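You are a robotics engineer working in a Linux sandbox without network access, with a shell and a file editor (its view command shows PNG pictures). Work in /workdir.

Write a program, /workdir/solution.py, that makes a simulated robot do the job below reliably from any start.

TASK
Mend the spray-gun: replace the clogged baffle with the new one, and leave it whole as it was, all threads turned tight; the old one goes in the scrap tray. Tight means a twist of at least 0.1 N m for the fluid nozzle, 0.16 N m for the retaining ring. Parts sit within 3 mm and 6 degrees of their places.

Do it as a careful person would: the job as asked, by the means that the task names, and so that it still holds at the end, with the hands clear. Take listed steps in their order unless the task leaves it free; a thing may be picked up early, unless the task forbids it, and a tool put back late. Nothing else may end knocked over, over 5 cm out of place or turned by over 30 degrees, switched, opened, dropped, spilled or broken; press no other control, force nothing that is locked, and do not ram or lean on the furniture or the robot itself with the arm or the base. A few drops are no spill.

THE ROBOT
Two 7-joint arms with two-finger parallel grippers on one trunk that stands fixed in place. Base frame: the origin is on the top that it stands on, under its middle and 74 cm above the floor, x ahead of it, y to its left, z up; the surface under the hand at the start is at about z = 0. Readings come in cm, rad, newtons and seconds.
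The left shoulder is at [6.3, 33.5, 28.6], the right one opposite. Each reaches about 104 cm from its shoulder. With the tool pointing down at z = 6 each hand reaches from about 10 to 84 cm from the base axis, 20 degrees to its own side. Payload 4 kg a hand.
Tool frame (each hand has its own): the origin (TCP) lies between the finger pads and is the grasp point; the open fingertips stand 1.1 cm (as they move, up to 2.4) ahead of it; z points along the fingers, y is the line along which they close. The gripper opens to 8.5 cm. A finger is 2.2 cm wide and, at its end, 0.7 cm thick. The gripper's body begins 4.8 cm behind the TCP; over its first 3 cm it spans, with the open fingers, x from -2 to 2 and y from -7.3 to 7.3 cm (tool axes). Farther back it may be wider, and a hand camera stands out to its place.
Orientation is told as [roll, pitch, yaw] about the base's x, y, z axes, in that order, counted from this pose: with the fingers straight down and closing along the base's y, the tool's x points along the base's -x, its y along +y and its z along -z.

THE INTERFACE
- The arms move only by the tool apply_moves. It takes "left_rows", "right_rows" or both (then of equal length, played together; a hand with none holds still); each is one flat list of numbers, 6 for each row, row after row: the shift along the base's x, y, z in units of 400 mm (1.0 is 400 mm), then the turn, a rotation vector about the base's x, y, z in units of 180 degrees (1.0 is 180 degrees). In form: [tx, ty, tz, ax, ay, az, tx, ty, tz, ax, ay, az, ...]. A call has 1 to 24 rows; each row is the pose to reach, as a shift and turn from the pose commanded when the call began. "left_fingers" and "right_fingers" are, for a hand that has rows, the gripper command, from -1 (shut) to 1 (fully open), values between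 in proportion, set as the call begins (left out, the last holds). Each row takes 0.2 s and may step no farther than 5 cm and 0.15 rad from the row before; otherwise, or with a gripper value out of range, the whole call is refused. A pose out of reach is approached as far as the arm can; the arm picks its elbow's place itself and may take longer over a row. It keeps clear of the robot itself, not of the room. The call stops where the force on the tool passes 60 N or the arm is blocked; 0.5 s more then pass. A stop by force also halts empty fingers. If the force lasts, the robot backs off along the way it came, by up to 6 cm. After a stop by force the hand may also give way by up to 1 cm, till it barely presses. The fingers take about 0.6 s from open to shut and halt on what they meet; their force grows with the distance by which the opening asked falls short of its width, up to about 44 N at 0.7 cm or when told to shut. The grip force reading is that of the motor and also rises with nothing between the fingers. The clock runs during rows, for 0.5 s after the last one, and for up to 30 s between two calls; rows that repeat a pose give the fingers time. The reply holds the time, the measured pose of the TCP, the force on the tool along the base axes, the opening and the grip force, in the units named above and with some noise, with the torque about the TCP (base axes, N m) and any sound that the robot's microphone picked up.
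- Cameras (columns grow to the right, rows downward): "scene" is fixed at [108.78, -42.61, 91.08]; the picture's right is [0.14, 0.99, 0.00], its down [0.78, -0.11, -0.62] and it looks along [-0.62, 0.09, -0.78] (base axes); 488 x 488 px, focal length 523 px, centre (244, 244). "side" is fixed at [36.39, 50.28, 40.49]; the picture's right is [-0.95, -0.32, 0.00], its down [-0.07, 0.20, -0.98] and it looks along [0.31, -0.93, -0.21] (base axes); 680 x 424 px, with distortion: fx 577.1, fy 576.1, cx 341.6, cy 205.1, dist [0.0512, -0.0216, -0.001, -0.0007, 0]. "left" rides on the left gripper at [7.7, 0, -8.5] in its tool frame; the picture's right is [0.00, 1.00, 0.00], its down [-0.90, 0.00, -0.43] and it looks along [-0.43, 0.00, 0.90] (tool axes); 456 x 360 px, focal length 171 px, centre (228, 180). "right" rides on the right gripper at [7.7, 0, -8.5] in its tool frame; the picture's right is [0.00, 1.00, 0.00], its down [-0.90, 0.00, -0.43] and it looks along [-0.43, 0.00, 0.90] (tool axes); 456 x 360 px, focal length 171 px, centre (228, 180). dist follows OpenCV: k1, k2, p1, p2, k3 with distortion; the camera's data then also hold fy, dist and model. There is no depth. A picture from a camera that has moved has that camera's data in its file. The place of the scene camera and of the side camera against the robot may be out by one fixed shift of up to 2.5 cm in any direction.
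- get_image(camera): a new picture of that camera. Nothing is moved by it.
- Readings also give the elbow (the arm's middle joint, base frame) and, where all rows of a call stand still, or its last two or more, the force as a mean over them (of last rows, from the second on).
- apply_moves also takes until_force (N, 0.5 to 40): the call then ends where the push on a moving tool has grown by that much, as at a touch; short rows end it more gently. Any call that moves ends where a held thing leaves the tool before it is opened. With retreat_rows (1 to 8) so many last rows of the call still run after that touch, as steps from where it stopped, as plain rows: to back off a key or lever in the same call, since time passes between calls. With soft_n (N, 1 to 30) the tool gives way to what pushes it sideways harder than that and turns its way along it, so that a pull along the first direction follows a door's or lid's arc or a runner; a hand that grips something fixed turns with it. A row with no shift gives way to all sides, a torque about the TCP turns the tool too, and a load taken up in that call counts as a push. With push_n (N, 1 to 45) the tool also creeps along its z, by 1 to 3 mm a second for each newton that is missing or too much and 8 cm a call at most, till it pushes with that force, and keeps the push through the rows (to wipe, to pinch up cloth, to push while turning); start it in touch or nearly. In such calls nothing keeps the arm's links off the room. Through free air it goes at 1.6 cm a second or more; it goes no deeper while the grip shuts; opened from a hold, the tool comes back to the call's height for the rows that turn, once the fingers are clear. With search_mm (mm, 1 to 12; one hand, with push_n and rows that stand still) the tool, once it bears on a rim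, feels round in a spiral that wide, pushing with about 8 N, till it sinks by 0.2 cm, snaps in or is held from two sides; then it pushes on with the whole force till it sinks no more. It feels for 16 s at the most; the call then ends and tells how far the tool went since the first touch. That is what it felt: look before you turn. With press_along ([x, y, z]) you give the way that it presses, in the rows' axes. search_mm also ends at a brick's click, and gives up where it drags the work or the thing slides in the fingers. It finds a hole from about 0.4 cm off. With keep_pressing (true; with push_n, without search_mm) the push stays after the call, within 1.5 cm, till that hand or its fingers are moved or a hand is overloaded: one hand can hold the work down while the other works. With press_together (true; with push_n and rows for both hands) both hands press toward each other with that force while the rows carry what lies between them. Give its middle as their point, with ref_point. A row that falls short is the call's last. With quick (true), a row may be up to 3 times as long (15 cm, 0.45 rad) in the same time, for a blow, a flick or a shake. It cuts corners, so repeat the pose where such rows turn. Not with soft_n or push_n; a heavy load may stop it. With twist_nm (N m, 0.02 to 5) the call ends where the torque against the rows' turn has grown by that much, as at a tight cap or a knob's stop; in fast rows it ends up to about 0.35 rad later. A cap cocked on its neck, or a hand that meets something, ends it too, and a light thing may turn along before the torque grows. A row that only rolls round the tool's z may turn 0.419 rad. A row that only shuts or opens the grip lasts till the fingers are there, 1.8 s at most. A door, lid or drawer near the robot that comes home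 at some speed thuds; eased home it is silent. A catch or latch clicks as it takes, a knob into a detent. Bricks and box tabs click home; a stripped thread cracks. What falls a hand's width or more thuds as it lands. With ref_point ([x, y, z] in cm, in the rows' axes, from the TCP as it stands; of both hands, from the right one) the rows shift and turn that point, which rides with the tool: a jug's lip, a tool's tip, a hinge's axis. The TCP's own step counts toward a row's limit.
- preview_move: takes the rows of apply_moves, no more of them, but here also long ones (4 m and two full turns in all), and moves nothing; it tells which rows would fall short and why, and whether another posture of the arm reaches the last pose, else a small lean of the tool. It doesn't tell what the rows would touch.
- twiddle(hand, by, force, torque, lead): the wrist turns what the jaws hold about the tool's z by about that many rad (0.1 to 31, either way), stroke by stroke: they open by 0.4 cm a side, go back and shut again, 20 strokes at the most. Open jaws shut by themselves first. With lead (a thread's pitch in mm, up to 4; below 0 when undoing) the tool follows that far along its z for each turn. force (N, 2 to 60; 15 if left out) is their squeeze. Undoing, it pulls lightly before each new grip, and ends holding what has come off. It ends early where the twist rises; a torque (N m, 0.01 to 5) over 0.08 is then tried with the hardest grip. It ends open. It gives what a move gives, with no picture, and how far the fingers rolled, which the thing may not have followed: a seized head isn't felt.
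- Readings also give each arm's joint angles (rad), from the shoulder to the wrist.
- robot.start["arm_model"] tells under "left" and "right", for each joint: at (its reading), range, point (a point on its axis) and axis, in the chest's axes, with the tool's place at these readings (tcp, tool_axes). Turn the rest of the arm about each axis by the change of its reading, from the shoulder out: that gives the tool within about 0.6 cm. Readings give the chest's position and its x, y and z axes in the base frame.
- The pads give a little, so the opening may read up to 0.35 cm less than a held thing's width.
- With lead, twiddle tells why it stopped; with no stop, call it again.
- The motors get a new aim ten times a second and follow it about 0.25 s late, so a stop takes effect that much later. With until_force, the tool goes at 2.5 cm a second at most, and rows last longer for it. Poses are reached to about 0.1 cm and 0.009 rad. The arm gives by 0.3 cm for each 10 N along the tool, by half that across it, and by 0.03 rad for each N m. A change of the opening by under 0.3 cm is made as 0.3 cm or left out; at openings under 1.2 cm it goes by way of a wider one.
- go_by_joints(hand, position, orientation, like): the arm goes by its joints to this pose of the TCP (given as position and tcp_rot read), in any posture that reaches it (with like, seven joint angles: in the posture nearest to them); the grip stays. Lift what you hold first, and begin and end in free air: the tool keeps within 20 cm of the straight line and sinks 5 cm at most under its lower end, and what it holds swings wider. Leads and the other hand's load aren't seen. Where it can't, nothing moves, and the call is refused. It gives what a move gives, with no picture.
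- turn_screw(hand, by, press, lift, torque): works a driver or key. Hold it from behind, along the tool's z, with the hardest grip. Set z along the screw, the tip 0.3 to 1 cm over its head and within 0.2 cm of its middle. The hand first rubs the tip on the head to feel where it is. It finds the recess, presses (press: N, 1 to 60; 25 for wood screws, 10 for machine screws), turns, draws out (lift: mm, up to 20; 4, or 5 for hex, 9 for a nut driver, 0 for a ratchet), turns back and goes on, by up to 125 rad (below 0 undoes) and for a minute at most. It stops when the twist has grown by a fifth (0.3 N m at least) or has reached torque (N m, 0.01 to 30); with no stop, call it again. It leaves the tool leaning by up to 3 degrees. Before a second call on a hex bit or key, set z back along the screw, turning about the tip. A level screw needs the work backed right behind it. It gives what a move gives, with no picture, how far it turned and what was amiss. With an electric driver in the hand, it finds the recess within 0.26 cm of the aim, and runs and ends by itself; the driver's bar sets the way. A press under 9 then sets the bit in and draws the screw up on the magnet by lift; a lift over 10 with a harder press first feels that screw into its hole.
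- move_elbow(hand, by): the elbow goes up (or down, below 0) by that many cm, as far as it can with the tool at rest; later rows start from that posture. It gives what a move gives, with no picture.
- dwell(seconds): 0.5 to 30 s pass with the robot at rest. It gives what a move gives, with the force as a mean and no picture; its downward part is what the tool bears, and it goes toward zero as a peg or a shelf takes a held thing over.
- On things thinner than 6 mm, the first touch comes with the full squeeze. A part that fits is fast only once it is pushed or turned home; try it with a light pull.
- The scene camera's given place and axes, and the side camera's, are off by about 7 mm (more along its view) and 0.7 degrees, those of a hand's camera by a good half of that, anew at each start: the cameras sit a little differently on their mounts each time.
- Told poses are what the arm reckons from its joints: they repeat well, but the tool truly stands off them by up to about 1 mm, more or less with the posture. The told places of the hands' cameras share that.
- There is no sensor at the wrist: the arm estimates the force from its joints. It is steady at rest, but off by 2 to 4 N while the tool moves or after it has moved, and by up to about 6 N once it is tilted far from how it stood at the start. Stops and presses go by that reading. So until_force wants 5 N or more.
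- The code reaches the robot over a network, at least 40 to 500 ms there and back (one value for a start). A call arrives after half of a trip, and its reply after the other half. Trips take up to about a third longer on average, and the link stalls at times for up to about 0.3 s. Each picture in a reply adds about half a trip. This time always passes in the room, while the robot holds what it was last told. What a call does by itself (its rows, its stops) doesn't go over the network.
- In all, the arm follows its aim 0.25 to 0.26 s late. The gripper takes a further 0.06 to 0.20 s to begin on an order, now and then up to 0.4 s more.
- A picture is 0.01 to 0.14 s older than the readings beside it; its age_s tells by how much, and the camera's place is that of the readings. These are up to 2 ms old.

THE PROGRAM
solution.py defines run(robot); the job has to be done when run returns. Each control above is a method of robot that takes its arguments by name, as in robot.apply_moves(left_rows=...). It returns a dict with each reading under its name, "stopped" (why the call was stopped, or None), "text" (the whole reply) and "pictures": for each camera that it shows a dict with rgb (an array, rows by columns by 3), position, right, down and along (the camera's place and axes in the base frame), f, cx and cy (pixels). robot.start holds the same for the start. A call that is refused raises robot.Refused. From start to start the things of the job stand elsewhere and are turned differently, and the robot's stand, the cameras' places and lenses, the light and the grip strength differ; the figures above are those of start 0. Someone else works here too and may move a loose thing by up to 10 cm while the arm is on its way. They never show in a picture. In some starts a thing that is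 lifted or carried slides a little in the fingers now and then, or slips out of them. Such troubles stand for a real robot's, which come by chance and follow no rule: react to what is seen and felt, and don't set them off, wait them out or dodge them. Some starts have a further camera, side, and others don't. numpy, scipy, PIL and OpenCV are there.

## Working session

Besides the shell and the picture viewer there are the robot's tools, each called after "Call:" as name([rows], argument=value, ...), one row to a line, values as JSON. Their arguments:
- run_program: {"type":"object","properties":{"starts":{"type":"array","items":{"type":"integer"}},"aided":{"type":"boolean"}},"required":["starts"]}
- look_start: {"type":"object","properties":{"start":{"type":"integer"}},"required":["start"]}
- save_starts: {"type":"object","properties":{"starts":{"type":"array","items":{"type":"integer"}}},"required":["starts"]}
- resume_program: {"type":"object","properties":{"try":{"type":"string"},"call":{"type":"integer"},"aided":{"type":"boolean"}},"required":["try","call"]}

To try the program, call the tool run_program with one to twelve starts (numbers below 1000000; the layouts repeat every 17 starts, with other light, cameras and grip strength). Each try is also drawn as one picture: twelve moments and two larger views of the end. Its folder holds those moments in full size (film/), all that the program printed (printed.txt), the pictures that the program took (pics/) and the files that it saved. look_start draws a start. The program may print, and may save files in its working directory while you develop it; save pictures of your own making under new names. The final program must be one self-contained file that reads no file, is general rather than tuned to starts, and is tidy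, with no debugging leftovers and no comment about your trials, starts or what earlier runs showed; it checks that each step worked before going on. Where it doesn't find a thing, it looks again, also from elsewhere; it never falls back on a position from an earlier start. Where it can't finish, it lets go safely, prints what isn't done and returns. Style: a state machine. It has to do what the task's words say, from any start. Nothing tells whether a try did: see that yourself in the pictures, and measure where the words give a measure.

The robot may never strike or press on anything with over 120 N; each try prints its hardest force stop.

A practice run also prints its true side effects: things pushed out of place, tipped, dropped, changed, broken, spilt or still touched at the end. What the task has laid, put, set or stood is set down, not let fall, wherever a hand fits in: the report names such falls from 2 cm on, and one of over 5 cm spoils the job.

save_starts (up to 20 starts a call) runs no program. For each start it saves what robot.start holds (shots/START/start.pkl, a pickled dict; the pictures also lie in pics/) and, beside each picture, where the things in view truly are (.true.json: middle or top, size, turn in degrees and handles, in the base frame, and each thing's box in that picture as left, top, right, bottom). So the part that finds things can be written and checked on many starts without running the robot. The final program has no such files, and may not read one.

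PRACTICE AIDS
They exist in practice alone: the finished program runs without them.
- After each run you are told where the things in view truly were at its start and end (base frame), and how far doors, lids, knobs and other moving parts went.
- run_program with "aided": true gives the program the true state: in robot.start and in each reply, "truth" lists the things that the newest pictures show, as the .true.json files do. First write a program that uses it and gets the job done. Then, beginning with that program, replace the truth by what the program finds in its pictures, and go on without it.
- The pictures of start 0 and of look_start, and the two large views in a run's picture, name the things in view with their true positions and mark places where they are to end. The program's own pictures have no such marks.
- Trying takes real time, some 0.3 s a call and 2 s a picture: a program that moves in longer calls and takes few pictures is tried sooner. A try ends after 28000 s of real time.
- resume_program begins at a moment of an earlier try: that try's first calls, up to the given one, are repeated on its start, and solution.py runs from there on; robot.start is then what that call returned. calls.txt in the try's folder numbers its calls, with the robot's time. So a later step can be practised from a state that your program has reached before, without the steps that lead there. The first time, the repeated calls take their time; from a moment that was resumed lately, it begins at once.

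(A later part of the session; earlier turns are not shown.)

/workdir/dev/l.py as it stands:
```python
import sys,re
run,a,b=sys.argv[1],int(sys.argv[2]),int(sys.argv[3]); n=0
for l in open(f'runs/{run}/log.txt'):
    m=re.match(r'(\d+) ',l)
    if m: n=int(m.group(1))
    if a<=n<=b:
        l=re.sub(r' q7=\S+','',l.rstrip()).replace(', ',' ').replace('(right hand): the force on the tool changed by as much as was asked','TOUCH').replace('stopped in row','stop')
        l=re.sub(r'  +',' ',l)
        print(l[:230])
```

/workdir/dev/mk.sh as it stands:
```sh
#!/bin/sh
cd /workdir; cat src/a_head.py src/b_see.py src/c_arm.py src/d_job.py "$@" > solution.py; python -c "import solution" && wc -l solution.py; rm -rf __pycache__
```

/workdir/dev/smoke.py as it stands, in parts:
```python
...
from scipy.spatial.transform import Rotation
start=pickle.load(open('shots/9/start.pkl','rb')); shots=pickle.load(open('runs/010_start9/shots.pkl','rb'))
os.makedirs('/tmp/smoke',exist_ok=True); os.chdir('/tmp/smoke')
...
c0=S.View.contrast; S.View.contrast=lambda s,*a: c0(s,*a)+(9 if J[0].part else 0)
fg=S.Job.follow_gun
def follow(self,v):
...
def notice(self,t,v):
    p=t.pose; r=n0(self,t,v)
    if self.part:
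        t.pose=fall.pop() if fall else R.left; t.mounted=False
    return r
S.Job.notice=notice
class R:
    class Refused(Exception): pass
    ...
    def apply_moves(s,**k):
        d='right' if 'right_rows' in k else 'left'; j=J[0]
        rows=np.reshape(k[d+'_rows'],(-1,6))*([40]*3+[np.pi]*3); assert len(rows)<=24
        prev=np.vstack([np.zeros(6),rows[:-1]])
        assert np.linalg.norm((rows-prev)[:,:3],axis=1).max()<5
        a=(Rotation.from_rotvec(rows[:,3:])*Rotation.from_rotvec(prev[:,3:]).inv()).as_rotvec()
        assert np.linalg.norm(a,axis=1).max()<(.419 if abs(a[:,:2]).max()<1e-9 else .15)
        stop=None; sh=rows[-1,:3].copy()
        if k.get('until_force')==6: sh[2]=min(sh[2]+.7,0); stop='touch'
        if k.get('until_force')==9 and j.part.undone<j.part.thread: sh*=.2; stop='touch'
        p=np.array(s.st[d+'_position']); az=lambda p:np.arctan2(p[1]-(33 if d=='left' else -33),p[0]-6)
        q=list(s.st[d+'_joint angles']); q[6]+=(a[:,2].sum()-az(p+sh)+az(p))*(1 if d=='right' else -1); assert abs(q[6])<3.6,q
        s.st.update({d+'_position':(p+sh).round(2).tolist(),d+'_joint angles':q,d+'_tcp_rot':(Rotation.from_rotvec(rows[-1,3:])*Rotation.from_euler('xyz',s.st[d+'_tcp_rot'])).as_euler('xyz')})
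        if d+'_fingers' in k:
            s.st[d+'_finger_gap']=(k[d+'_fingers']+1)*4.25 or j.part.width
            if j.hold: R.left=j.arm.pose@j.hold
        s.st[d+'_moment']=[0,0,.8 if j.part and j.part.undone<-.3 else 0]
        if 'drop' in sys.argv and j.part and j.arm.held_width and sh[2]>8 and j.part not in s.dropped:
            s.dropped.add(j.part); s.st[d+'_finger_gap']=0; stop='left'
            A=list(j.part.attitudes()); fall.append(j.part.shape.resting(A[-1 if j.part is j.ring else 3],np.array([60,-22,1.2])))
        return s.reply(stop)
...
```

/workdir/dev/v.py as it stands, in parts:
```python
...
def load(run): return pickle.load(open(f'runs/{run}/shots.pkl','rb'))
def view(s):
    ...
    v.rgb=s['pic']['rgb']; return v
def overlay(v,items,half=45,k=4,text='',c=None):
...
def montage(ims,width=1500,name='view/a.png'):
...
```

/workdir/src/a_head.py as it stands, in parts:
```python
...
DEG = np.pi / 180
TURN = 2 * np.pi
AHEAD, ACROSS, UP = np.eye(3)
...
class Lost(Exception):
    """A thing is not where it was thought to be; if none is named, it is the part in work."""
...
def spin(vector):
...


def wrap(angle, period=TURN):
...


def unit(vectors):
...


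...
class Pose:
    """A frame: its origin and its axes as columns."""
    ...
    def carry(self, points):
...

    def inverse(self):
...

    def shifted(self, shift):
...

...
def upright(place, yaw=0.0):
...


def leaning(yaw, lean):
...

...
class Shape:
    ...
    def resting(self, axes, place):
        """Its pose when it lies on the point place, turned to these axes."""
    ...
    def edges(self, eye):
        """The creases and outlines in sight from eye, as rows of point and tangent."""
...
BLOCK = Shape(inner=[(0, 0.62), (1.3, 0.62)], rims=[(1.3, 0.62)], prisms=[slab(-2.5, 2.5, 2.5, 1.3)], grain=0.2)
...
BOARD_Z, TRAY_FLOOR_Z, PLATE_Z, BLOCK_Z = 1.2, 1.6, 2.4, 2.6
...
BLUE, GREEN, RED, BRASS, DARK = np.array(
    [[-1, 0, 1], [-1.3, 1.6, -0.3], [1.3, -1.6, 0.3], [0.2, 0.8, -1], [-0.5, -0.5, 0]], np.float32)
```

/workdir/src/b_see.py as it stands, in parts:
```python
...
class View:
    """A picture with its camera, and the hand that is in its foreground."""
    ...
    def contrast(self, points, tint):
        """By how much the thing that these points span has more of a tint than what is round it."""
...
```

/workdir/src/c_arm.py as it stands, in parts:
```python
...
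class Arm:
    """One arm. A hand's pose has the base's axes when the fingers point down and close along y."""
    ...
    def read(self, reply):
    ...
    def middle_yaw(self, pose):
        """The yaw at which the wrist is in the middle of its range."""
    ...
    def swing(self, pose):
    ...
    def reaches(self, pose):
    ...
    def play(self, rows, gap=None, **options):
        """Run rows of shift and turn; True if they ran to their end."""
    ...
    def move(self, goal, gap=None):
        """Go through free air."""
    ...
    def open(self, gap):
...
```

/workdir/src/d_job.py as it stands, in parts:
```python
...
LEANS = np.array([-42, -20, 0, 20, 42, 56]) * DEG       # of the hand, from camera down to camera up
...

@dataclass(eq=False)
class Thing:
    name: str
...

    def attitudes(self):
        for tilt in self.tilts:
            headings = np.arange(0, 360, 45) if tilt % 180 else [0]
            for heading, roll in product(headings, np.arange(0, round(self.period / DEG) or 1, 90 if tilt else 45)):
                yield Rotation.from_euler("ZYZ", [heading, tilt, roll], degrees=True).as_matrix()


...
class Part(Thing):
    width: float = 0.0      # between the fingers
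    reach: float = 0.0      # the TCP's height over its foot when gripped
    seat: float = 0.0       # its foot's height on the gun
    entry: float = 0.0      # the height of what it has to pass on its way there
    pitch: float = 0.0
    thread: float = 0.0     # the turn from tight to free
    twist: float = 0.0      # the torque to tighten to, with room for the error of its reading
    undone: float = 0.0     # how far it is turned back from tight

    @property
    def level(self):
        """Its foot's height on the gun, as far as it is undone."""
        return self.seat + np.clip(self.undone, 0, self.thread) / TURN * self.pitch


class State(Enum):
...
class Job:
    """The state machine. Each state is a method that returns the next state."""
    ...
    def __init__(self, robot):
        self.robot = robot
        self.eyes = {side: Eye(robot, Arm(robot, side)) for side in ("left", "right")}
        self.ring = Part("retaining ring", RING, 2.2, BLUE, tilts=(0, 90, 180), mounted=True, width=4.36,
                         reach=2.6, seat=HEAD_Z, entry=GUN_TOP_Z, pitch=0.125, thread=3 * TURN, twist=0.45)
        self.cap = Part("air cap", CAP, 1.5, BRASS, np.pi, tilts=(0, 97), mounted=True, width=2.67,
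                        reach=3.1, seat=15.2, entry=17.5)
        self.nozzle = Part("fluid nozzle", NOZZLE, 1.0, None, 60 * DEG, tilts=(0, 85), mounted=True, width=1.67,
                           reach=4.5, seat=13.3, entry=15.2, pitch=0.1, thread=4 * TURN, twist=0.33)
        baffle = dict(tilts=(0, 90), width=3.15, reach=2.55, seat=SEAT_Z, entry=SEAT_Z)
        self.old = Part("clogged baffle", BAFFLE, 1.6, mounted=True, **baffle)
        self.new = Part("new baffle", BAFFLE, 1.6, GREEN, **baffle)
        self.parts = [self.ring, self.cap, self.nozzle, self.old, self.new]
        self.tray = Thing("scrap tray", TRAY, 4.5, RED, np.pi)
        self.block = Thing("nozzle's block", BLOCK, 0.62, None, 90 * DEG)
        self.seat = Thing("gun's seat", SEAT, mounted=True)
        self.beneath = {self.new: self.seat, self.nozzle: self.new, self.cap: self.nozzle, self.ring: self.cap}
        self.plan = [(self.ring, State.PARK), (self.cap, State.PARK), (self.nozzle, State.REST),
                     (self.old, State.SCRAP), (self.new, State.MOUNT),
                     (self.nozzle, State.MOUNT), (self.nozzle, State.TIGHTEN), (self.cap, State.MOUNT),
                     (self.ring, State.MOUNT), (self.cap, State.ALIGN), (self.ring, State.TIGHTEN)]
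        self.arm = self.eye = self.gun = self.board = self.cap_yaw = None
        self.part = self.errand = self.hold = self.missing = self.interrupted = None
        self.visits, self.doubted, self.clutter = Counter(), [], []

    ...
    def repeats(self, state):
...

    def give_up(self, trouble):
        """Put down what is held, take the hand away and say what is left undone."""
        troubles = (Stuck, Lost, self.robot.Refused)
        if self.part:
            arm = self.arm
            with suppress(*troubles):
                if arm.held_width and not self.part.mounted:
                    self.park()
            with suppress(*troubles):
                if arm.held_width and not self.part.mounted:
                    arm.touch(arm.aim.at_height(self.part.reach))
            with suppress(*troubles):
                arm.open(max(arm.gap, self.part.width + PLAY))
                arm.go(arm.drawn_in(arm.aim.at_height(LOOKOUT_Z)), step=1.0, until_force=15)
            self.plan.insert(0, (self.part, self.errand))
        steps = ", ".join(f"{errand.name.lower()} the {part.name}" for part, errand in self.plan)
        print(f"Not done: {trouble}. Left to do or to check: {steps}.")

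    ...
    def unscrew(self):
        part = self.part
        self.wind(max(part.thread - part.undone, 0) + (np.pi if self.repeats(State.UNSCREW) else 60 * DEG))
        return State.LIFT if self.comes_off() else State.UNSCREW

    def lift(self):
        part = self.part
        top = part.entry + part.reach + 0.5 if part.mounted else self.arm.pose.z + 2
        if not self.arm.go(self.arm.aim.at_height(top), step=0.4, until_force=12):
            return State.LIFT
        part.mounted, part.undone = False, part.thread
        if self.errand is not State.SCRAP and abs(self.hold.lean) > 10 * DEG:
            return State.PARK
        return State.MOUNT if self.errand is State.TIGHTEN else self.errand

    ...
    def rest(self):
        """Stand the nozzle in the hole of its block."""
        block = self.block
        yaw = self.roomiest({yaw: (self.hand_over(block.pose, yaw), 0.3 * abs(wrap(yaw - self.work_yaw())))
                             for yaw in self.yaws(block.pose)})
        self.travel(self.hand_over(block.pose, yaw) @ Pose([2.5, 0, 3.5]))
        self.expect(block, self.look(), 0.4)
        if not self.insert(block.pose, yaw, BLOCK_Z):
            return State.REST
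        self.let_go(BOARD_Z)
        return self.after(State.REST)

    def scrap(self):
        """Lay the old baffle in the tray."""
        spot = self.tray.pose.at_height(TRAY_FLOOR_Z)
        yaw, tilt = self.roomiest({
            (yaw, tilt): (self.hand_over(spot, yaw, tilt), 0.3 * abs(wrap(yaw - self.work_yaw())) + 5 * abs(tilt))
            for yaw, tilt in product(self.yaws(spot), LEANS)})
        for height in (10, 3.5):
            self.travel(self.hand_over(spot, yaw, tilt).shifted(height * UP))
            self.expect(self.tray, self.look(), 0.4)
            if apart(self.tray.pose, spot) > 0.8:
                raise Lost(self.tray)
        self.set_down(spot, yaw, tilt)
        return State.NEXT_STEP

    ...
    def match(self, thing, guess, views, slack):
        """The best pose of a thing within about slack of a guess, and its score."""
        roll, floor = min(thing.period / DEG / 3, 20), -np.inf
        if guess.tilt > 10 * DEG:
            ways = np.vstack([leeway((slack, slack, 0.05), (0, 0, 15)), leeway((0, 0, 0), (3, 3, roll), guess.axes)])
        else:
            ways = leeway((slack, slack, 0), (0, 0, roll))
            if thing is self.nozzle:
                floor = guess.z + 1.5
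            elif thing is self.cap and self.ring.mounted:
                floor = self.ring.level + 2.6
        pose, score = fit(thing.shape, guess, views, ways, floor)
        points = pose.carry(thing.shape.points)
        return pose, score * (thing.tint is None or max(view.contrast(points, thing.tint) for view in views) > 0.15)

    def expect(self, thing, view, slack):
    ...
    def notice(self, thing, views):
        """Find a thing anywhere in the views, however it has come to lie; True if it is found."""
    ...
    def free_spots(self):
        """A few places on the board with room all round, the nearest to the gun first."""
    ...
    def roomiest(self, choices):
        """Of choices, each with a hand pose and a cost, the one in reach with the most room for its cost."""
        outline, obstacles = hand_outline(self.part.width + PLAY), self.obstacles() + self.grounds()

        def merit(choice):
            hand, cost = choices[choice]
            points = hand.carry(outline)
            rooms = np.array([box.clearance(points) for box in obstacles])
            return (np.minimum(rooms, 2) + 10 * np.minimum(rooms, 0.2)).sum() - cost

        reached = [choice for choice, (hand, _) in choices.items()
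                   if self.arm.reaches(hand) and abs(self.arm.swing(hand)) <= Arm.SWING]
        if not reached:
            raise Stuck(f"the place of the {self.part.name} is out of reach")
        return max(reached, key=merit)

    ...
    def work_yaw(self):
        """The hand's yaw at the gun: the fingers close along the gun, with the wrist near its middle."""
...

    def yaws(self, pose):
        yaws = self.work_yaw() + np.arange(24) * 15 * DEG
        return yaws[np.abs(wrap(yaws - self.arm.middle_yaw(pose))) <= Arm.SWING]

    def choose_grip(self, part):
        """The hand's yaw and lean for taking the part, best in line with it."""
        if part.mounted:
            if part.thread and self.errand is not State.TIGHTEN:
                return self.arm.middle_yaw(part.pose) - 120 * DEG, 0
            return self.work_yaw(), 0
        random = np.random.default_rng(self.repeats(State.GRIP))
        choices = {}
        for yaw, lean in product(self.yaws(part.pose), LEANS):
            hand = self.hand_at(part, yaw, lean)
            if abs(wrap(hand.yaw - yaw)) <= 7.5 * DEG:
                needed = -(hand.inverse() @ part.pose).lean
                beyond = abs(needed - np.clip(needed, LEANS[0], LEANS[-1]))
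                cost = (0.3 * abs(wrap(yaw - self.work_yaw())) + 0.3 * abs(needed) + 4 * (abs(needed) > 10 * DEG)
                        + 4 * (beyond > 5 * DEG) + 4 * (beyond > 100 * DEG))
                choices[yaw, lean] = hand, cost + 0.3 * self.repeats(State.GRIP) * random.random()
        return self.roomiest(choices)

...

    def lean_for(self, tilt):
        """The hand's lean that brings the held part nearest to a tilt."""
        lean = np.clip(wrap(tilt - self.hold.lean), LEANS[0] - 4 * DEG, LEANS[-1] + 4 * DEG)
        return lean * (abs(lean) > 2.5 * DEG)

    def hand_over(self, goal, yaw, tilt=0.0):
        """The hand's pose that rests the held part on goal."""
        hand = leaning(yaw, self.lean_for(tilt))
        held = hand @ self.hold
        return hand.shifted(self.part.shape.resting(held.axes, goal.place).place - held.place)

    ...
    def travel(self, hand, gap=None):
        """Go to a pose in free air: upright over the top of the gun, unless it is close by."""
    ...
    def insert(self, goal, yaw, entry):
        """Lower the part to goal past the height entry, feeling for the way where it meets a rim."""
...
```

```bash
cd /workdir; for s in 0 2 6 10 11 12 3 4; do echo "-- $s"; grep -E "nozzle's block" runs/016_start$s/log.txt | head -3 | cut -c1-110; done
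```

```text
-- 0
   NOTICE nozzle's block True (array([ 42.9 , -31.07,   1.85]), array([0., 0., 1.]))  29s
   SIGHT nozzle's block True score 0.51 [ 43.19 -31.23   1.85] yaw -45.4 tilt 0 tint [ 0.57  0.14  0.04 -0.   
   SIGHT nozzle's block True score 0.52 [ 43.16 -31.2    1.85] yaw -45.9 tilt 0 tint [0.52 0.08 0.09 0.01 0.6 
-- 2
   NOTICE nozzle's block True (array([ 43.1 , -31.04,   1.85]), array([0., 0., 1.]))  36s
   SIGHT nozzle's block True score 0.56 [ 43.29 -31.17   1.85] yaw 44.1 tilt 0 tint [ 0.59  0.17  0.01 -0.01  
   SIGHT nozzle's block True score 0.58 [ 43.27 -31.14   1.85] yaw 43.3 tilt 0 tint [ 0.59  0.17  0.01 -0.01  
-- 6
   NOTICE nozzle's block True (array([ 43.01, -31.1 ,   1.85]), array([0., 0., 1.]))  41s
   SIGHT nozzle's block True score 0.51 [ 43.26 -31.16   1.85] yaw -45.0 tilt 0 tint [ 0.61  0.17  0.01 -0.03 
   SIGHT nozzle's block True score 0.57 [ 43.22 -31.17   1.85] yaw -45.1 tilt 0 tint [ 0.61  0.17  0.01 -0.02 
-- 10
   NOTICE nozzle's block True (array([ 39.42, -27.61,   1.85]), array([0., 0., 1.]))  32s
   SIGHT nozzle's block True score 0.46 [ 39.72 -27.63   1.85] yaw 44.1 tilt 0 tint [ 0.57  0.16  0.   -0.    
   SIGHT nozzle's block True score 0.50 [ 39.73 -27.63   1.85] yaw 44.6 tilt 0 tint [ 0.57  0.16  0.   -0.    
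-- 11
   NOTICE nozzle's block True (array([ 43.02, -31.15,   1.85]), array([0., 0., 1.]))  31s
   SIGHT nozzle's block False score 0.41 [ 43.31 -31.22   1.85] yaw 44.8 tilt 0 tint [ 0.6   0.17  0.02 -0.   
   NOTICE nozzle's block True (array([ 39.5 , -27.6 ,   1.85]), array([0., 0., 1.]))  4s
-- 12
   NOTICE nozzle's block True (array([ 43.05, -31.16,   1.85]), array([0., 0., 1.]))  38s
   SIGHT nozzle's block False score 0.39 [ 43.29 -31.23   1.85] yaw -45.6 tilt 0 tint [ 0.59  0.17  0.01 -0.02
   NOTICE nozzle's block True (array([ 39.51, -27.63,   1.85]), array([0., 0., 1.]))  3s
-- 3
   NOTICE nozzle's block True (array([ 39.45, -27.3 ,   1.85]), array([0., 0., 1.]))  39s
   SIGHT nozzle's block True score 1.42 [ 39.49 -27.5    1.85] yaw 44.5 tilt 0 tint [-0.1  -0.04  0.05  0.1   
-- 4
   NOTICE nozzle's block True (array([ 39.5 , -27.39,   1.85]), array([0., 0., 1.]))  24s
   SIGHT nozzle's block True score 1.37 [ 39.51 -27.51   1.85] yaw 45.1 tilt 0 tint [-0.11 -0.04  0.07  0.1   
```

```bash
cd /workdir && cat dev/v.py; for s in 0 2 6 10 11 12; do grep -E -B3 "SIGHT nozzle's block" runs/016_start$s/log.txt | grep " pic " | head -1; done
```

```text
import pickle,sys,time,glob
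exec(''.join(open(f'src/{f}.py').read() for f in('a_head','b_see','c_arm')))
np.set_printoptions(suppress=True,precision=2,linewidth=200)
def load(run): return pickle.load(open(f'runs/{run}/shots.pkl','rb'))
def view(s):
    v=View(s['pic'],Pose(*s['hand']) if 'hand' in s else None,s['gap'])
    if 'camera' in s: v.camera=Pose(*s['camera'])
    v.rgb=s['pic']['rgb']; return v
def overlay(v,items,half=45,k=4,text='',c=None):
    if c is None: c=v.project(items[0][1].carry(items[0][0].middle)) if items and half<150 else v.centre
    o=c-half
    im=cv2.warpAffine(v.rgb[:,:,::-1].copy(),np.array([[k,0,-o[0]*k],[0,k,-o[1]*k]]),(int(2*half*k),int(2*half*k)),flags=cv2.INTER_CUBIC)
    for shape,pose in items:
        for q in (v.project(pose.carry(v.edges(shape,pose)[:,:3]))-o)*k:
            cv2.circle(im,(int(q[0]*16),int(q[1]*16)),8,(255,0,255),-1,cv2.LINE_AA,4)
    cv2.putText(im,text,(3,14),0,.45,(0,0,0),3);cv2.putText(im,text,(3,14),0,.45,(0,255,255),1)
    return im
def montage(ims,width=1500,name='view/a.png'):
    h=max(i.shape[0] for i in ims);w=max(i.shape[1] for i in ims)
    ims=[np.pad(i,((0,h-i.shape[0]),(0,w-i.shape[1]),(0,0))) for i in ims]
    n=min(len(ims),max(1,width//w))
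    while len(ims)%n: ims.append(ims[0]*0)
    cv2.imwrite(name,np.vstack([np.hstack(ims[j:j+n]) for j in range(0,len(ims),n)]))
if __name__=='__main__':
    half,k=float(sys.argv[1]),float(sys.argv[2]); ims=[]
    for a in sys.argv[3:]:
        run,idx=a.split(':'); S=load(run)
        for i in idx.split(','):
            s=S[int(i)]; best={}
            for f in s['fits']:
                if f[0] and (f[0] not in best or f[3]>best[f[0]][3]): best[f[0]]=f
            ims.append(overlay(view(s),[(globals()[f[0]],Pose(f[1],f[2])) for f in best.values()],half,k,f"{run[4:]}:{i} {s['tag']} "+' '.join(f'{f[3]:.2f}' for f in best.values())))
    montage(ims)
99 pic 20 right
97 pic 20 right
99 pic 20 right
98 pic 20 right
99 pic 20 right
99 pic 20 right
```

```bash
cd /workdir && cat > dev/n1.py <<'E'
exec(open('dev/v.py').read().split("if __name__")[0]); exec(open('src/d_job.py').read())
class FakeRobot:
    start=pickle.load(open('shots/9/start.pkl','rb'))
def setup(n):
    j=Job(FakeRobot); j.gun=Pose(*n['gun']); j.board=Pose(*n['board'])
    for k,(p,a,m) in n['world'].items(): t=getattr(j,k); t.pose=Pose(p,a); t.mounted=m
    return j,[t for t in j.parts+[j.block,j.tray] if t.name==n['thing']][0]
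if __name__=='__main__':
    S=load('016_start0'); i=[i for i,s in enumerate(S) if 'notice' in s][0]; n=S[i]['notice'][0]
    j,t=setup(n); V=[view(s) for s in S[i-n['n']+1:i+1]]
    print(j.notice(t,V),t.pose.place)
    ims=[]
    for v in V:
        v.rgb=(v.rgb*(0.5+0.5*v.open[...,None])).astype(np.uint8)
        ims.append(overlay(v,[(BLOCK,t.pose)],60,3,str(len(v.edges(BLOCK,t.pose)))))
    montage(ims)
E
python dev/n1.py
```

```text
True [ 42.9  -31.07   1.2 ]
```

View /workdir/view/a.png

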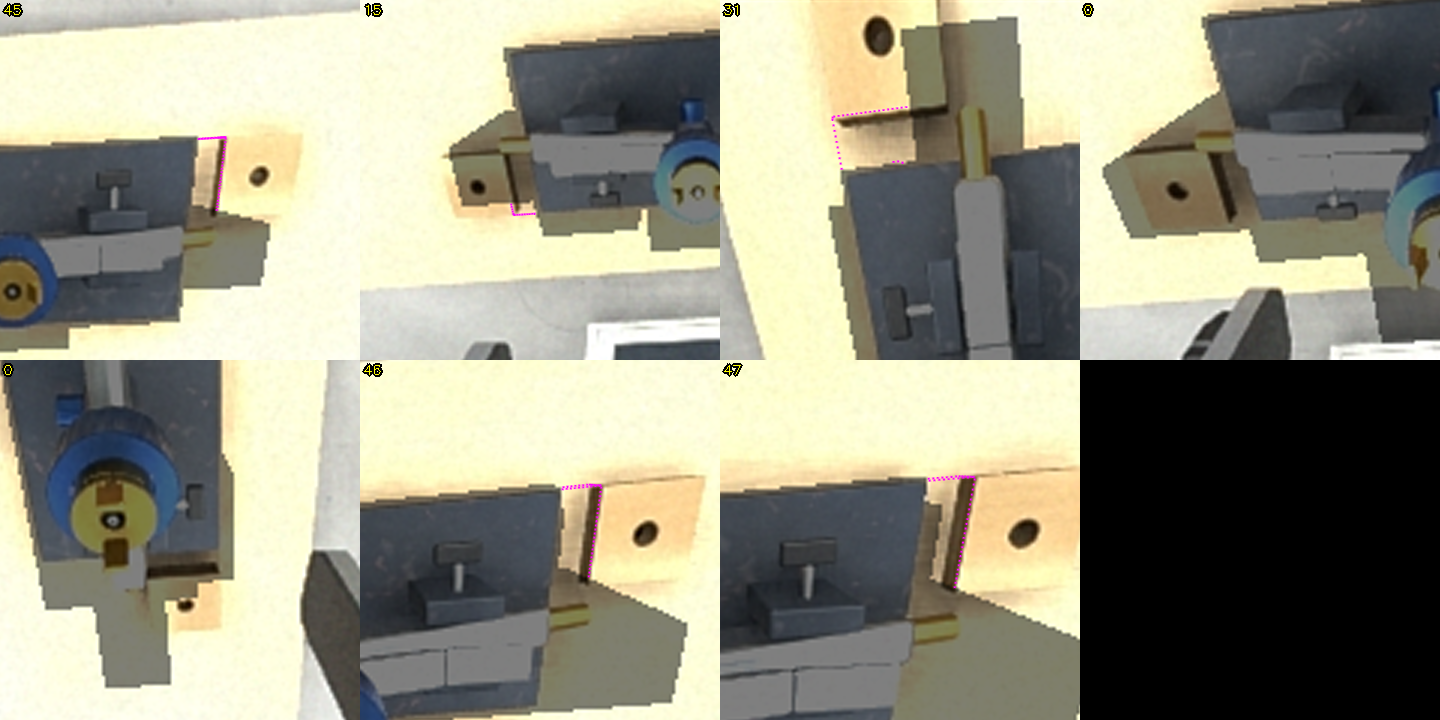

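```bash
cd /workdir && python - <<'E'
p='src/d_job.py'; s=open(p).read()
s=s.replace('''    def attitudes(self):''','''    @property
    def spot(self):
        points = self.shape.points
        return points[np.hypot(points[:, 0], points[:, 1]) < 1.6 * self.radius]

    def attitudes(self):''')
s=s.replace('''Thing("nozzle's block", BLOCK, 0.62, None, 90 * DEG)''','''Thing("nozzle's block", BLOCK, 0.62, DARK, 90 * DEG)''')
s=s.replace('''        points = pose.carry(thing.shape.points)
        return pose, score * (thing.tint is None or max(view.contrast(points, thing.tint) for view in views) > 0.15)
''','''        tinted = thing.tint is None or max(view.contrast(pose.carry(thing.spot), thing.tint) for view in views) > 0.15
        return pose, score * tinted
''')
open(p,'w').write(s)
E
cat > dev/n2.py <<'E'
exec(open('dev/n1.py').read().split("\nif __name__")[0])
want=sys.argv[1]
for run in sys.argv[2:]:
    S=load(run)
    for i,s in enumerate(S):
        for n in s.get('notice',[]):
            if want!='all' and want not in n['thing']: continue
            j,t=setup(n); V=[view(s) for s in S[i-n['n']+1:i+1]]
            if i>10: j.part=t if t in j.parts else j.nozzle
            C=[]; m=j.match
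            j.match=lambda *a:(C.append(m(*a)),C[-1])[1]
            t0=time.time(); r=j.notice(t,V); top=[]
            for p,sc in sorted(C,key=lambda c:-c[1]):
                if all(np.linalg.norm(p.place-q.place)>1 for q,_ in top): top.append((p,sc))
            T=s['truth'].get(t.name)
            print(run,i,t.name[:9],r,*[f'{sc:.2f}@{p.carry(t.shape.middle).round(1)}/{p.tilt/DEG:.0f}' for p,sc in top[:3]],T and (T['centre'],T['tilt']) or '',f'{time.time()-t0:.0f}s')
E
python dev/n2.py block 016_start{0,1,2,3,4,5,6,7,8,10,11,12}
```

```text
016_start0 9 nozzle's  True 1.45@[ 39.3 -27.5   1.8]/0 0.36@[ 42.3 -29.    1.8]/0 0.25@[ 66.7 -32.8   1.8]/0  2s
016_start1 9 nozzle's  True 1.48@[ 39.5 -27.4   1.8]/0 0.37@[57.7 -6.8  1.8]/0 0.32@[58.8 -5.8  1.8]/0  2s
016_start2 9 nozzle's  True 1.60@[ 39.6 -27.5   1.8]/0 0.46@[ 58.3 -10.3   1.8]/0 0.28@[ 66.  -34.    1.8]/0  2s
016_start3 9 nozzle's  True 1.46@[ 39.5 -27.3   1.8]/0 0.37@[57.8 -6.6  1.8]/0 0.31@[ 72.3 -37.    1.8]/0  2s
016_start4 9 nozzle's  True 1.44@[ 39.5 -27.4   1.8]/0 0.44@[57.5 -9.2  1.8]/0 0.27@[ 64.2 -45.2   1.8]/0  3s
016_start5 9 nozzle's  True 1.33@[ 43.  -31.    1.8]/0 0.50@[63.1 -9.6  1.8]/0 0.29@[ 76.4 -46.4   1.8]/0  3s
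016_start6 9 nozzle's  True 1.57@[ 39.5 -27.6   1.8]/0 0.59@[ 41.7 -29.7   1.8]/0 0.43@[ 42.4 -29.    1.8]/0  2s
016_start6 28 nozzle's  True 1.38@[ 39.4 -27.6   1.8]/0 0.30@[ 51.2 -48.    1.8]/0 0.29@[ 50.3 -47.1   1.8]/0  1s
016_start7 9 nozzle's  True 1.34@[ 39.5 -27.4   1.8]/0 0.45@[ 41.7 -29.7   1.8]/0 0.36@[55.9 -7.5  1.8]/0  2s
016_start8 9 nozzle's  True 1.63@[ 39.7 -27.4   1.8]/0 0.64@[ 41.8 -29.6   1.8]/0 0.45@[57.3 -9.   1.8]/0  2s
016_start10 9 nozzle's  True 1.83@[ 35.9 -24.1   1.8]/0 0.46@[ 38.8 -25.6   1.8]/0 0.43@[50.3 -2.3  1.8]/0  2s
016_start11 9 nozzle's  True 1.45@[ 39.5 -27.6   1.8]/0 0.23@[ 73.8 -42.2   1.8]/0 0.12@[ 40.  -30.7   1.8]/0  2s
016_start11 22 nozzle's  True 1.26@[ 39.5 -27.6   1.8]/0 0.74@[ 45.2 -49.4   1.8]/0 0.28@[ 51.1 -48.    1.8]/0  1s
016_start12 9 nozzle's  True 1.15@[ 39.5 -27.6   1.8]/0 0.45@[ 41.7 -29.8   1.8]/0 0.40@[ 42.5 -29.1   1.8]/0  2s
016_start12 22 nozzle's  True 1.00@[ 39.5 -27.6   1.8]/0 0.22@[ 39.7 -18.    1.8]/0 0.09@[ 51.  -15.7   1.8]/0  1s
```

```bash
cd /workdir && python dev/l.py 016_start1 238 257 | cut -c1-170 | grep -v "move\]"; python dev/l.py 016_start7 213 231 | cut -c1-170 | grep -v "move\]"
```

```text
238 [grip] t=492.6 d=[-0.01 0.04 0.02] -0 p=[52.01 -17.41 3.85] e=[ 0. 0. -135.1] F=[0.9 1.5 -0.4] Mz=0.01 gap=5.96
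239 [grip/close] t=494.1 d=[0. 0. 0.] 0 p=[51.98 -17.44 3.81] e=[ 0. 0. -135.5] F=[0.7 -0.3 -0.2] Mz=0.09 gap=4.33
== LIFT retaining ring
240 [lift] t=495.9 d=[0. 0. 2.] -0 p=[52.03 -17.46 5.87] e=[ 0.1 0. -135.5] F=[-0.3 -0.6 -1.6] Mz=-0.07 gap=4.33
 H retaining ring [-0.02 0.08 -1.27] tilt 0 yaw -100 124.0 at [52.1 -17.5] [3.3 5.8]
== MOUNT retaining ring
 H retaining ring [ -0.18 2.57 -14.44] tilt 0 yaw -103 121.0 at [53.9 -19.1] [1.2 3.8]
== SEARCH retaining ring
242 [search/open] t=498.8 d=[0. 0. 0.] 0 p=[51.94 -17.47 16.94] e=[ -0.1 0.2 -135.5] F=[0.5 -1.9 -1.9] Mz=-0.02 gap=5.96
245 elbow [0.552 0.464 0.354 1.429 -0.162 1.278 -1.417] [51.97 -17.4 25.96]
246 pic 47 right
249 elbow [0.098 0.483 -0.365 1.412 0.18 1.278 1.431] [51.92 -17.46 26.01]
250 pic 48 right
 GUN True [ 54.08 -37.14 1.2 ] 134.7 1.29
 NOTICE retaining ring True (array([ 53.91 -19.11 2.5 ]) array([0. 0. 1.])) true [53.9 -19.1 2.5] yaw 121.0 tilt 0 5s
 CANDS 2.04@[ 53.9 -19.1 2.5]/0 1.72@[ 53.9 -19.1 2.5]/179 0.95@[ 58.3 -33.8 4.6]/75 0.95@[ 49.2 -26.5 4.5]/97
== GRIP retaining ring
253 pic 49 right
 SIGHT retaining ring True score 1.87 [ 53.91 -19.06 2.5 ] yaw -0.0 tilt 0 tint [ 1.37 0.56 -0.15 -0.43 0.83] true [53.9 -19.1 2.5] yaw 121.0 tilt 0
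254 [grip] t=531.6 d=[-0. 0.04 -4.51] -0 p=[53.95 -19.07 3.83] e=[ -0.1 -0.1 -135.2] F=[0.4 -0.2 0.5] Mz=0.15 gap=5.92
255 pic 50 right
 SIGHT retaining ring True score 1.84 [ 53.86 -19.08 2.5 ] yaw -0.0 tilt 0 tint [ 1.3 0.56 -0.3 -0.52 0.81] true [53.9 -19.1 2.5] yaw 121.0 tilt 0
256 [grip/close] t=533.9 d=[0. 0. 0.] 0 p=[53.95 -19.07 3.83] e=[ -0.1 -0.1 -135.2] F=[0.2 -0.1 0.5] Mz=0.16 gap=4.37
== LIFT retaining ring
257 [lift] t=535.9 d=[0. 0. 2.02] -0 p=[53.95 -19.08 5.88] e=[ -0.1 -0.1 -135.2] F=[0.9 -0.2 -2.4] Mz=-0.23 gap=4.37
 H retaining ring [ 0.05 -0.02 -1.38] tilt 0 yaw -104 121.0 at [53.9 -19.1] [3.3 5.8]
== MOUNT retaining ring
213 pic 39 right
 SIGHT air cap True score 1.75 [ 59.69 -25.17 2.81] yaw 133.3 tilt 0 tint [0.1 0.15 0. 0.57 0.28] true [59.6 -24.9 2.9] yaw 135.0 tilt 0
214 [grip/close] t=459.7 d=[0. 0. 0.] 0 p=[59.62 -25.19 4.29] e=[ 0.4 0.2 -135.8] F=[2.4 -0.9 3.2] Mz=0.2 gap=2.67
== LIFT air cap
215 [lift] t=461.6 d=[0. 0. 1.99] -0 p=[59.6 -25.18 6.34] e=[ 0.4 0.2 -135.8] F=[1.4 0.5 0.7] Mz=-0.01 gap=2.67
 H air cap [-0.19 -0.21 -1.44] tilt 0 yaw -89 135.0 at [59.6 -24.9] [3.2 6.5]
== MOUNT air cap
 H air cap [ -0.05 3.44 -19.15] tilt 0 yaw -86 138.0 at [62.1 -27.7] [1.2 4.5]
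== SEARCH air cap
217 [search/open] t=464.9 d=[0. 0. 0.] 0 p=[59.65 -25.24 22.01] e=[ 0.1 0. -135.8] F=[0.8 1.4 0.3] Mz=0.03 gap=4.24
219 elbow [0.346 0.602 0.386 1.199 -0.223 1.381 -1.403] [59.64 -25.21 26.04]
220 pic 40 right
223 elbow [0.089 0.595 -0.096 1.187 0.052 1.36 1.545] [59.65 -25.23 25.97]
224 pic 41 right
 GUN True [ 54.15 -37.09 1.2 ] 134.2 1.02
 NOTICE air cap True (array([ 62.15 -27.95 2.81]) array([0. 0. 1.])) true [62.1 -27.7 2.9] yaw 138.0 tilt 0 18s
 CANDS 1.00@[ 62.1 -27.9 2.8]/0 0.53@[ 54.5 -36.8 16.8]/0 0.38@[ 62.3 -28. 2.7]/98 0.38@[ 62.1 -27.7 2.6]/95
== GRIP air cap
227 pic 42 right
 SIGHT air cap True score 1.46 [ 62.15 -27.96 2.81] yaw 137.6 tilt 0 tint [0.05 0.17 0. 0.4 0.22] true [62.1 -27.7 2.9] yaw 138.0 tilt 0
228 [grip] t=507.7 d=[-0. -0.03 -4.5 ] -2 p=[62.16 -27.93 4.24] e=[ 0. -0.2 -132.4] F=[0.7 0.6 2.2] Mz=0.11 gap=4.24
229 pic 43 right
 SIGHT air cap True score 1.74 [ 62.12 -28.02 2.81] yaw 138.0 tilt 0 tint [ 0.07 0.18 -0. 0.59 0.3 ] true [62.1 -27.7 2.9] yaw 138.0 tilt 0
230 [grip/close] t=510.2 d=[0. 0. 0.] 0 p=[62.16 -27.93 4.27] e=[ 0.1 -0.2 -132.4] F=[0.4 0.7 2.1] Mz=0.1 gap=2.67
== LIFT air cap
231 [lift] t=512.0 d=[0. 0. 1.99] -0 p=[62.15 -27.93 6.31] e=[ 0.1 -0.2 -132.4] F=[-0.3 0.0 -1.0] Mz=0.03 gap=2.67
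 H air cap [-0.14 -0.19 -1.41] tilt 0 yaw -90 138.0 at [62.1 -27.7] [3.2 6.5]
== MOUNT air cap
```

```bash
cd /workdir && python - <<'E'
p='src/d_job.py'; s=open(p).read()
s=s.replace('''        if not self.insert(block.pose, yaw, BLOCK_Z):
            return State.REST
''','''        if not self.insert(block.pose, yaw, BLOCK_Z):
            raise Lost(block)
''')
open(p,'w').write(s)
E
cat > dev/drop.py <<'E'


# ---- development only: lets parts fall so that the recovery can be practised
def prepare(job,spy):
    rng=np.random.default_rng(int(np.asarray(spy.start['pictures']['scene']['rgb'],np.int64).sum()))
    todo=[(getattr(job,k),ph) for k,ph in (CASES[i] for i in rng.choice(len(CASES),COUNT,replace=False))]
    lift=job.lift
    def w():
        part,arm=job.part,job.arm; phase='gun' if part.mounted else 'board'
        r=lift()
        if (part,phase) in todo:
            todo.remove((part,phase)); spy.p('   DROP',part.name,phase); print('DROP',part.name[:9],phase,spy.n,end='; ')
            if phase=='gun':
                a=rng.uniform(0,TURN); arm.move(arm.aim.shifted([1.7*np.cos(a),1.7*np.sin(a),0.5]))
            else:
                arm.move(arm.aim.shifted(1.5*UP))
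                yaw=arm.aim.yaw
                lean=job.roomiest({l:(leaning(yaw,l*DEG).shifted(arm.aim.place+UP*(1.5 if l<0 else 0)),-abs(l)/30) for l in (-42,65,55,40,0)})
                arm.move(leaning(yaw,lean*DEG).shifted(arm.aim.place+UP*(1.5 if lean<0 else 0)))
            arm.play(np.zeros((2,6)),8.0); arm.move(arm.aim.shifted(4*UP)); arm.play(np.zeros((1,6)),0.0)
        return r
    job.lift=w
E
cat > dev/c1.py <<'E'
CASES=[(k,'board') for k in('ring','cap','nozzle','new')]+[(k,'gun') for k in('cap','nozzle','old')]; COUNT=2
E
python - <<'E'
p='/workdir/dev/smoke.py'; s=open(p).read()
s=s.replace("            if j.hold: R.left=j.arm.pose@j.hold\n","            if j.hold and was==j.part.width: R.left=j.arm.pose@j.hold\n")
s=s.replace("        if d+'_fingers' in k:\n","        if d+'_fingers' in k:\n            was=s.st[d+'_finger_gap']\n")
open(p,'w').write(s)
E
dev/mk.sh dev/wrap.py && timeout 550 python dev/smoke.py drop | tail -20
```

```text
1346 solution.py
Not done: the step PARK keeps failing. Left to do or to check: mount the retaining ring, align the air cap, tighten the retaining ring.
fin0 sur4 | uns26 par41 par45 par49 par53 par57 | par72 par76 par80 par84 par88 | uns103 res126 | scr142 | mou160 sea161 par176 par182 par187 par192 par197 sea205 mou222 | mou238 sea239 par254 par259 par264 par269 par274 sea282 mou299 | tig312 | mou364 sea365 mou380 | mou395 sea396 par412 sea419 par436 par441 par446 par451 sea460 par477 sea485 par501 sea508 par524 sea531 par547 sea554 par570 sea577 par593 real 129
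```

```bash
cd /workdir && awk '/^396 /,/^486 /' /tmp/smoke/log.txt | grep -E "^==|HOLD|SIGHT|close|let_go|NOTICE" | cut -c1-150 | sed 's/F=.*gap/gap/; s/tint.*//'
```

```text
== SEARCH retaining ring
   NOTICE retaining ring True (array([ 60. , -22. ,   2.5]), array([ 0.,  0., -1.]))  1s
== GRIP retaining ring
   SIGHT retaining ring True score 1.50 [ 60.  -22.    2.5] yaw -0.0 tilt 180 
   SIGHT retaining ring True score 1.50 [ 60.  -22.    2.5] yaw -0.0 tilt 180 
411 [grip/close] t=325 d=[0. 0. 0.] 0 p=[60.0, -22.0, 4.06] e=[  0.    0.  -89.9] gap=4.36 q7=1.3731696797805029 
== LIFT retaining ring
== PARK retaining ring
   HOLD mid [ 0.   -0.   -1.56] lean -180 yaw 89.9 score 1.50
419 [park/set_down/let_go/open] t=332 d=[0. 0. 0.] 0 p=[35.82, -8.85, 4.39] e=[  0.   60.  150.1] gap=5.960000000000001 q7=-1.2
== SEARCH retaining ring
   NOTICE retaining ring True (array([36.99, -9.52,  3.61]), array([ 0.75, -0.43, -0.5 ]))  2s
== GRIP retaining ring
   SIGHT retaining ring True score 1.50 [36.99 -9.52  3.61] yaw -120.1 tilt 120 
   SIGHT retaining ring True score 1.50 [36.99 -9.52  3.61] yaw -120.1 tilt 120 
435 [grip/close] t=344 d=[0. 0. 0.] 0 p=[37.09, -9.58, 5.23] e=[  0.    0.  150.1] gap=4.36 q7=-1.1659769862992742 
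== LIFT retaining ring
== PARK retaining ring
   HOLD mid [ 0.11 -0.   -1.62] lean -120 yaw 89.9 score 1.50
== PARK retaining ring
   HOLD mid [ 0.11  0.   -1.62] lean -120 yaw 89.9 score 1.50
== PARK retaining ring
   HOLD mid [ 0.11  0.   -1.62] lean -120 yaw 89.9 score 1.50
== PARK retaining ring
   HOLD mid [ 0.11 -0.   -1.62] lean -120 yaw 89.9 score 1.50
460 [park/set_down/let_go/open] t=365 d=[0. 0. 0.] 0 p=[67.23, -47.18, 4.72] e=[-0.  30.  45.1] gap=5.960000000000001 q7=-2.125
== SEARCH retaining ring
   NOTICE retaining ring True (array([ 66.73, -47.68,   3.26]), array([-0.71, -0.71, -0.  ]))  2s
== GRIP retaining ring
   SIGHT retaining ring True score 1.50 [ 66.73 -47.68   3.26] yaw 45.1 tilt 90 
   SIGHT retaining ring True score 1.50 [ 66.73 -47.68   3.26] yaw 45.1 tilt 90 
476 [grip/close] t=377 d=[0. 0. 0.] 0 p=[66.64, -47.78, 4.95] e=[   0.     0.  -134.9] gap=4.36 q7=1.0272886790481437 
== LIFT retaining ring
== PARK retaining ring
   HOLD mid [-0.13 -0.   -1.69] lean 90 yaw 180.0 score 1.50
485 [park/set_down/let_go/open] t=385 d=[0. 0. 0.] 0 p=[66.82, -47.58, 4.95] e=[ 0.   0.  45.1] gap=5.960000000000001 q7=-2.117
== SEARCH retaining ring
```

```bash
cd /workdir && python - <<'E'
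p='src/d_job.py'; s=open(p).read()
def rep(a,b):
    global s
    assert s.count(a)==1,(s.count(a),a)
    s=s.replace(a,b)
rep('''    pitch: float = 0.0
''','''    rights: float = 40 * DEG    # the tilt from which it settles upright
    pitch: float = 0.0
''')
rep('''reach=4.5, seat=13.3, entry=15.2, pitch=0.1,''','''reach=4.5, seat=13.3, entry=15.2, rights=7 * DEG, pitch=0.1,''')
rep('''        if self.errand is not State.SCRAP and abs(self.hold.lean) > 10 * DEG:
            return State.PARK
''','''        if self.errand is not State.SCRAP and abs(self.hold.lean) > 10 * DEG:
            return self.put_aside()
''')
rep('''    def give_up(self, trouble):''','''    def put_aside(self):
        """The state that puts the held part out of the way."""
        return State.REST if self.part is self.nozzle and self.can_stand() else State.PARK

    def give_up(self, trouble):''')
rep('''        part = self.part
        lying = part.tilts[1] * DEG
        tilt = min((0, lying, -lying),
                   key=lambda tilt: abs(wrap(self.lean_for(tilt) + self.hold.lean - tilt)) + 0.1 * abs(tilt))
        choices = {}
        for rank, spot in enumerate(self.free_spots()):
            sideways = self.arm.middle_yaw(spot) + np.sign(tilt * self.arm.shoulder[1]) * 90 * DEG
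            for yaw in self.yaws(spot):
                cost = abs(wrap(yaw - sideways)) if tilt else 0.3 * abs(wrap(yaw - self.work_yaw()))
                choices[spot, yaw] = self.hand_over(spot, yaw, tilt), cost + 0.2 * rank
''','''        lying = self.part.tilts[1] * DEG
        tilt = 0 if self.can_stand() else min((lying, -lying), key=lambda tilt: shortfall(self.hold, tilt))
        choices = {}
        for rank, spot in enumerate(self.free_spots()):
            for yaw in self.yaws(spot):
                next_grip = leaning(yaw, np.sign(tilt) * 42 * DEG).shifted(spot.carry(3 * UP))
                choices[spot, yaw] = self.detour(yaw) + 0.2 * rank, self.hand_over(spot, yaw, tilt), next_grip
''')
rep('''        yaw = self.roomiest({yaw: (self.hand_over(block.pose, yaw), 0.3 * abs(wrap(yaw - self.work_yaw())))
                             for yaw in self.yaws(block.pose)})
        self.travel(self.hand_over(block.pose, yaw) @ Pose([2.5, 0, 3.5]))
''','''        yaw = self.roomiest({yaw: (self.detour(yaw), self.hand_over(block.pose, yaw))
                             for yaw in self.yaws(block.pose)})
        self.travel(self.hand_over(upright(block.pose.place, yaw) @ Pose([2.5, 0, 3.5]), yaw))
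''')
rep('''        yaw, tilt = self.roomiest({
            (yaw, tilt): (self.hand_over(spot, yaw, tilt), 0.3 * abs(wrap(yaw - self.work_yaw())) + 5 * abs(tilt))
            for yaw, tilt in product(self.yaws(spot), LEANS)})
''','''        yaw, tilt = self.roomiest({(yaw, tilt): (self.detour(yaw) + 5 * abs(tilt), self.hand_over(spot, yaw, tilt))
                                   for yaw, tilt in product(self.yaws(spot), LEANS)})
''')
rep('''        """Of choices, each with a hand pose and a cost, the one in reach with the most room for its cost."""''',
'''        """Of choices, each with a cost and poses of the hand, the one in reach with the most room for its cost."""''')
rep('''            hand, cost = choices[choice]
            points = hand.carry(outline)
''','''            cost, *hands = choices[choice]
            points = np.vstack([hand.carry(outline) for hand in hands])
''')
rep('''        reached = [choice for choice, (hand, _) in choices.items()
                   if self.arm.reaches(hand) and abs(self.arm.swing(hand)) <= Arm.SWING]
''','''        reached = [choice for choice, (_, *hands) in choices.items() if all(map(self.arm.reaches, hands))]
''')
rep('''    def yaws(self, pose):''','''    def detour(self, yaw):
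        return 0.3 * abs(wrap(yaw - self.work_yaw()))

    def yaws(self, pose):''')
rep('''                needed = -(hand.inverse() @ part.pose).lean
                beyond = abs(needed - np.clip(needed, LEANS[0], LEANS[-1]))
                cost = (0.3 * abs(wrap(yaw - self.work_yaw())) + 0.3 * abs(needed) + 4 * (abs(needed) > 10 * DEG)
                        + 4 * (beyond > 5 * DEG) + 4 * (beyond > 100 * DEG))
                choices[yaw, lean] = hand, cost + 0.3 * self.repeats(State.GRIP) * random.random()
''','''                hold = hand.inverse() @ part.pose
                cost = (self.detour(yaw) + abs(lean) + 4 * (abs(hold.lean) > 10 * DEG)
                        + 4 * shortfall(hold) + 4 * (shortfall(hold) > part.rights))
                choices[yaw, lean] = cost + 0.3 * self.repeats(State.GRIP) * random.random(), hand
''')
rep('''    def lean_for(self, tilt):
        """The hand's lean that brings the held part nearest to a tilt."""
        lean = np.clip(wrap(tilt - self.hold.lean), LEANS[0] - 4 * DEG, LEANS[-1] + 4 * DEG)
        return lean * (abs(lean) > 2.5 * DEG)
''','''    def can_stand(self):
        return shortfall(self.hold) <= self.part.rights
''')
rep('''leaning(yaw, self.lean_for(tilt))''','''leaning(yaw, lean_for(self.hold, tilt))''')
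rep('''@dataclass(eq=False)
class Thing:''','''def lean_for(hold, tilt):
    """The hand's lean that brings a part held in this way nearest to a tilt."""
    lean = np.clip(wrap(tilt - hold.lean), LEANS[0] - 4 * DEG, LEANS[-1] + 4 * DEG)
    return lean * (abs(lean) > 2.5 * DEG)


def shortfall(hold, tilt=0.0):
    """By how much a part held in this way stays off a tilt, however the hand leans."""
    return abs(wrap(lean_for(hold, tilt) + hold.lean - tilt))


@dataclass(eq=False)
class Thing:''')
open(p,'w').write(s)
E
dev/mk.sh dev/wrap.py && timeout 550 python dev/smoke.py drop | tail -20; dev/mk.sh dev/wrap.py dev/drop.py dev/c1.py
```

```text
1357 solution.py
Not done: the step PARK keeps failing. Left to do or to check: mount the new baffle, mount the fluid nozzle, tighten the fluid nozzle, mount the air cap, mount the retaining ring, align the air cap, tighten the retaining ring.
fin0 sur4 | uns26 par41 par45 par49 par53 par57 | par72 par76 par80 par84 par88 | uns103 res126 | scr142 | mou160 sea161 par176 sea184 par201 par205 par210 par215 sea223 par241 sea249 par266 sea274 par291 sea299 par316 sea324 par341 sea349 par366 real 92
1380 solution.py
```

```bash
cd /workdir && awk '/^161 /,/^250 /' /tmp/smoke/log.txt | grep -E "^== [SP]|HOLD|close|let_go|NOTICE" | cut -c1-150 | sed 's/F=.*gap/gap/; s/tint.*//'
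```

```text
== SEARCH new baffle
   NOTICE new baffle True (array([ 60.  , -22.  ,   2.78]), array([0., 1., 0.]))  1s
175 [grip/close] t=134 d=[0. 0. 0.] 0 p=[60.0, -21.95, 4.58] e=[  0.   0. -90.] gap=3.15 q7=1.3722827651681584 
== PARK new baffle
   HOLD mid [ 0.05  0.   -1.79] lean -90 yaw -180.0 score 1.50
184 [park/set_down/let_go/open] t=142 d=[0. 0. 0.] 0 p=[61.76, -29.89, 3.26] e=[-0.  60.  90.1] gap=4.75 q7=-1.622290802299155 
== SEARCH new baffle
   NOTICE new baffle True (array([ 61.76, -31.42,   2.32]), array([ 0.  , -0.5 ,  0.87]))  1s
200 [grip/close] t=154 d=[0. 0. 0.] 0 p=[61.76, -31.44, 4.16] e=[  0.    0.  -89.9] gap=3.15 q7=1.5471797062337627 
== PARK new baffle
   HOLD mid [-0.02  0.   -1.84] lean 30 yaw -0.0 score 1.50
== PARK new baffle
   HOLD mid [-0.02  0.   -1.84] lean 30 yaw -0.0 score 1.50
== PARK new baffle
   HOLD mid [-0.02  0.   -1.84] lean 30 yaw -0.0 score 1.50
== PARK new baffle
   HOLD mid [-0.02  0.   -1.84] lean 30 yaw -0.0 score 1.50
223 [park/set_down/let_go/open] t=173 d=[0. 0. 0.] 0 p=[45.74, -23.58, 3.2] e=[ -0.  -30.  -59.9] gap=4.75 q7=1.866046961433255
== SEARCH new baffle
   NOTICE new baffle True (array([ 46.19, -24.36,   1.6 ]), array([ 0., -0.,  1.]))  1s
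240 [grip/close] t=186 d=[0. 0. 0.] 0 p=[45.89, -23.83, 3.88] e=[  0.  -20.  -59.9] gap=3.15 q7=1.8728171058390932 
== PARK new baffle
   HOLD mid [-0.21  0.   -2.36] lean 20 yaw -0.0 score 1.50
249 [park/set_down/let_go/open] t=194 d=[0. 0. 0.] 0 p=[46.2, -23.75, 3.88] e=[  0.  -20.  -89.9] gap=4.75 q7=1.349034321980925
== SEARCH new baffle
```

```bash
cd /workdir && python - <<'E'
p='/workdir/dev/smoke.py'; s=open(p).read()
s=s.replace("fg=S.Job.follow_gun","S.View.bare=lambda *a:True\nfg=S.Job.follow_gun")
s=s.replace("else R.left; t.mounted=False\n","""else R.left; t.mounted=False
        a=t.pose.axes[:,2]; k=min(t.tilts,key=lambda x:abs(x-t.pose.tilt/S.DEG))*S.DEG-t.pose.tilt
        t.pose=t.shape.resting(S.spin(S.unit(np.cross(S.UP,a))*k)@t.pose.axes,np.r_[t.pose.carry(t.shape.middle)[:2],1.2])
""")
open(p,'w').write(s)
E
dev/mk.sh dev/wrap.py && timeout 550 python dev/smoke.py drop | tail -20; dev/mk.sh dev/wrap.py dev/drop.py dev/c1.py
```

```text
1357 solution.py
Done: the new baffle is in, both threads are tight and the old baffle is in the tray.
fin0 sur4 | uns26 par41 | par56 | uns71 res94 | scr110 | mou128 sea129 par144 sea152 mou169 | mou185 sea186 res201 sea209 mou226 | tig239 | mou291 sea292 mou307 | mou322 sea323 par338 sea346 par363 sea371 mou388 | ali397 | tig404 | ins444 real 80
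1380 solution.py
```

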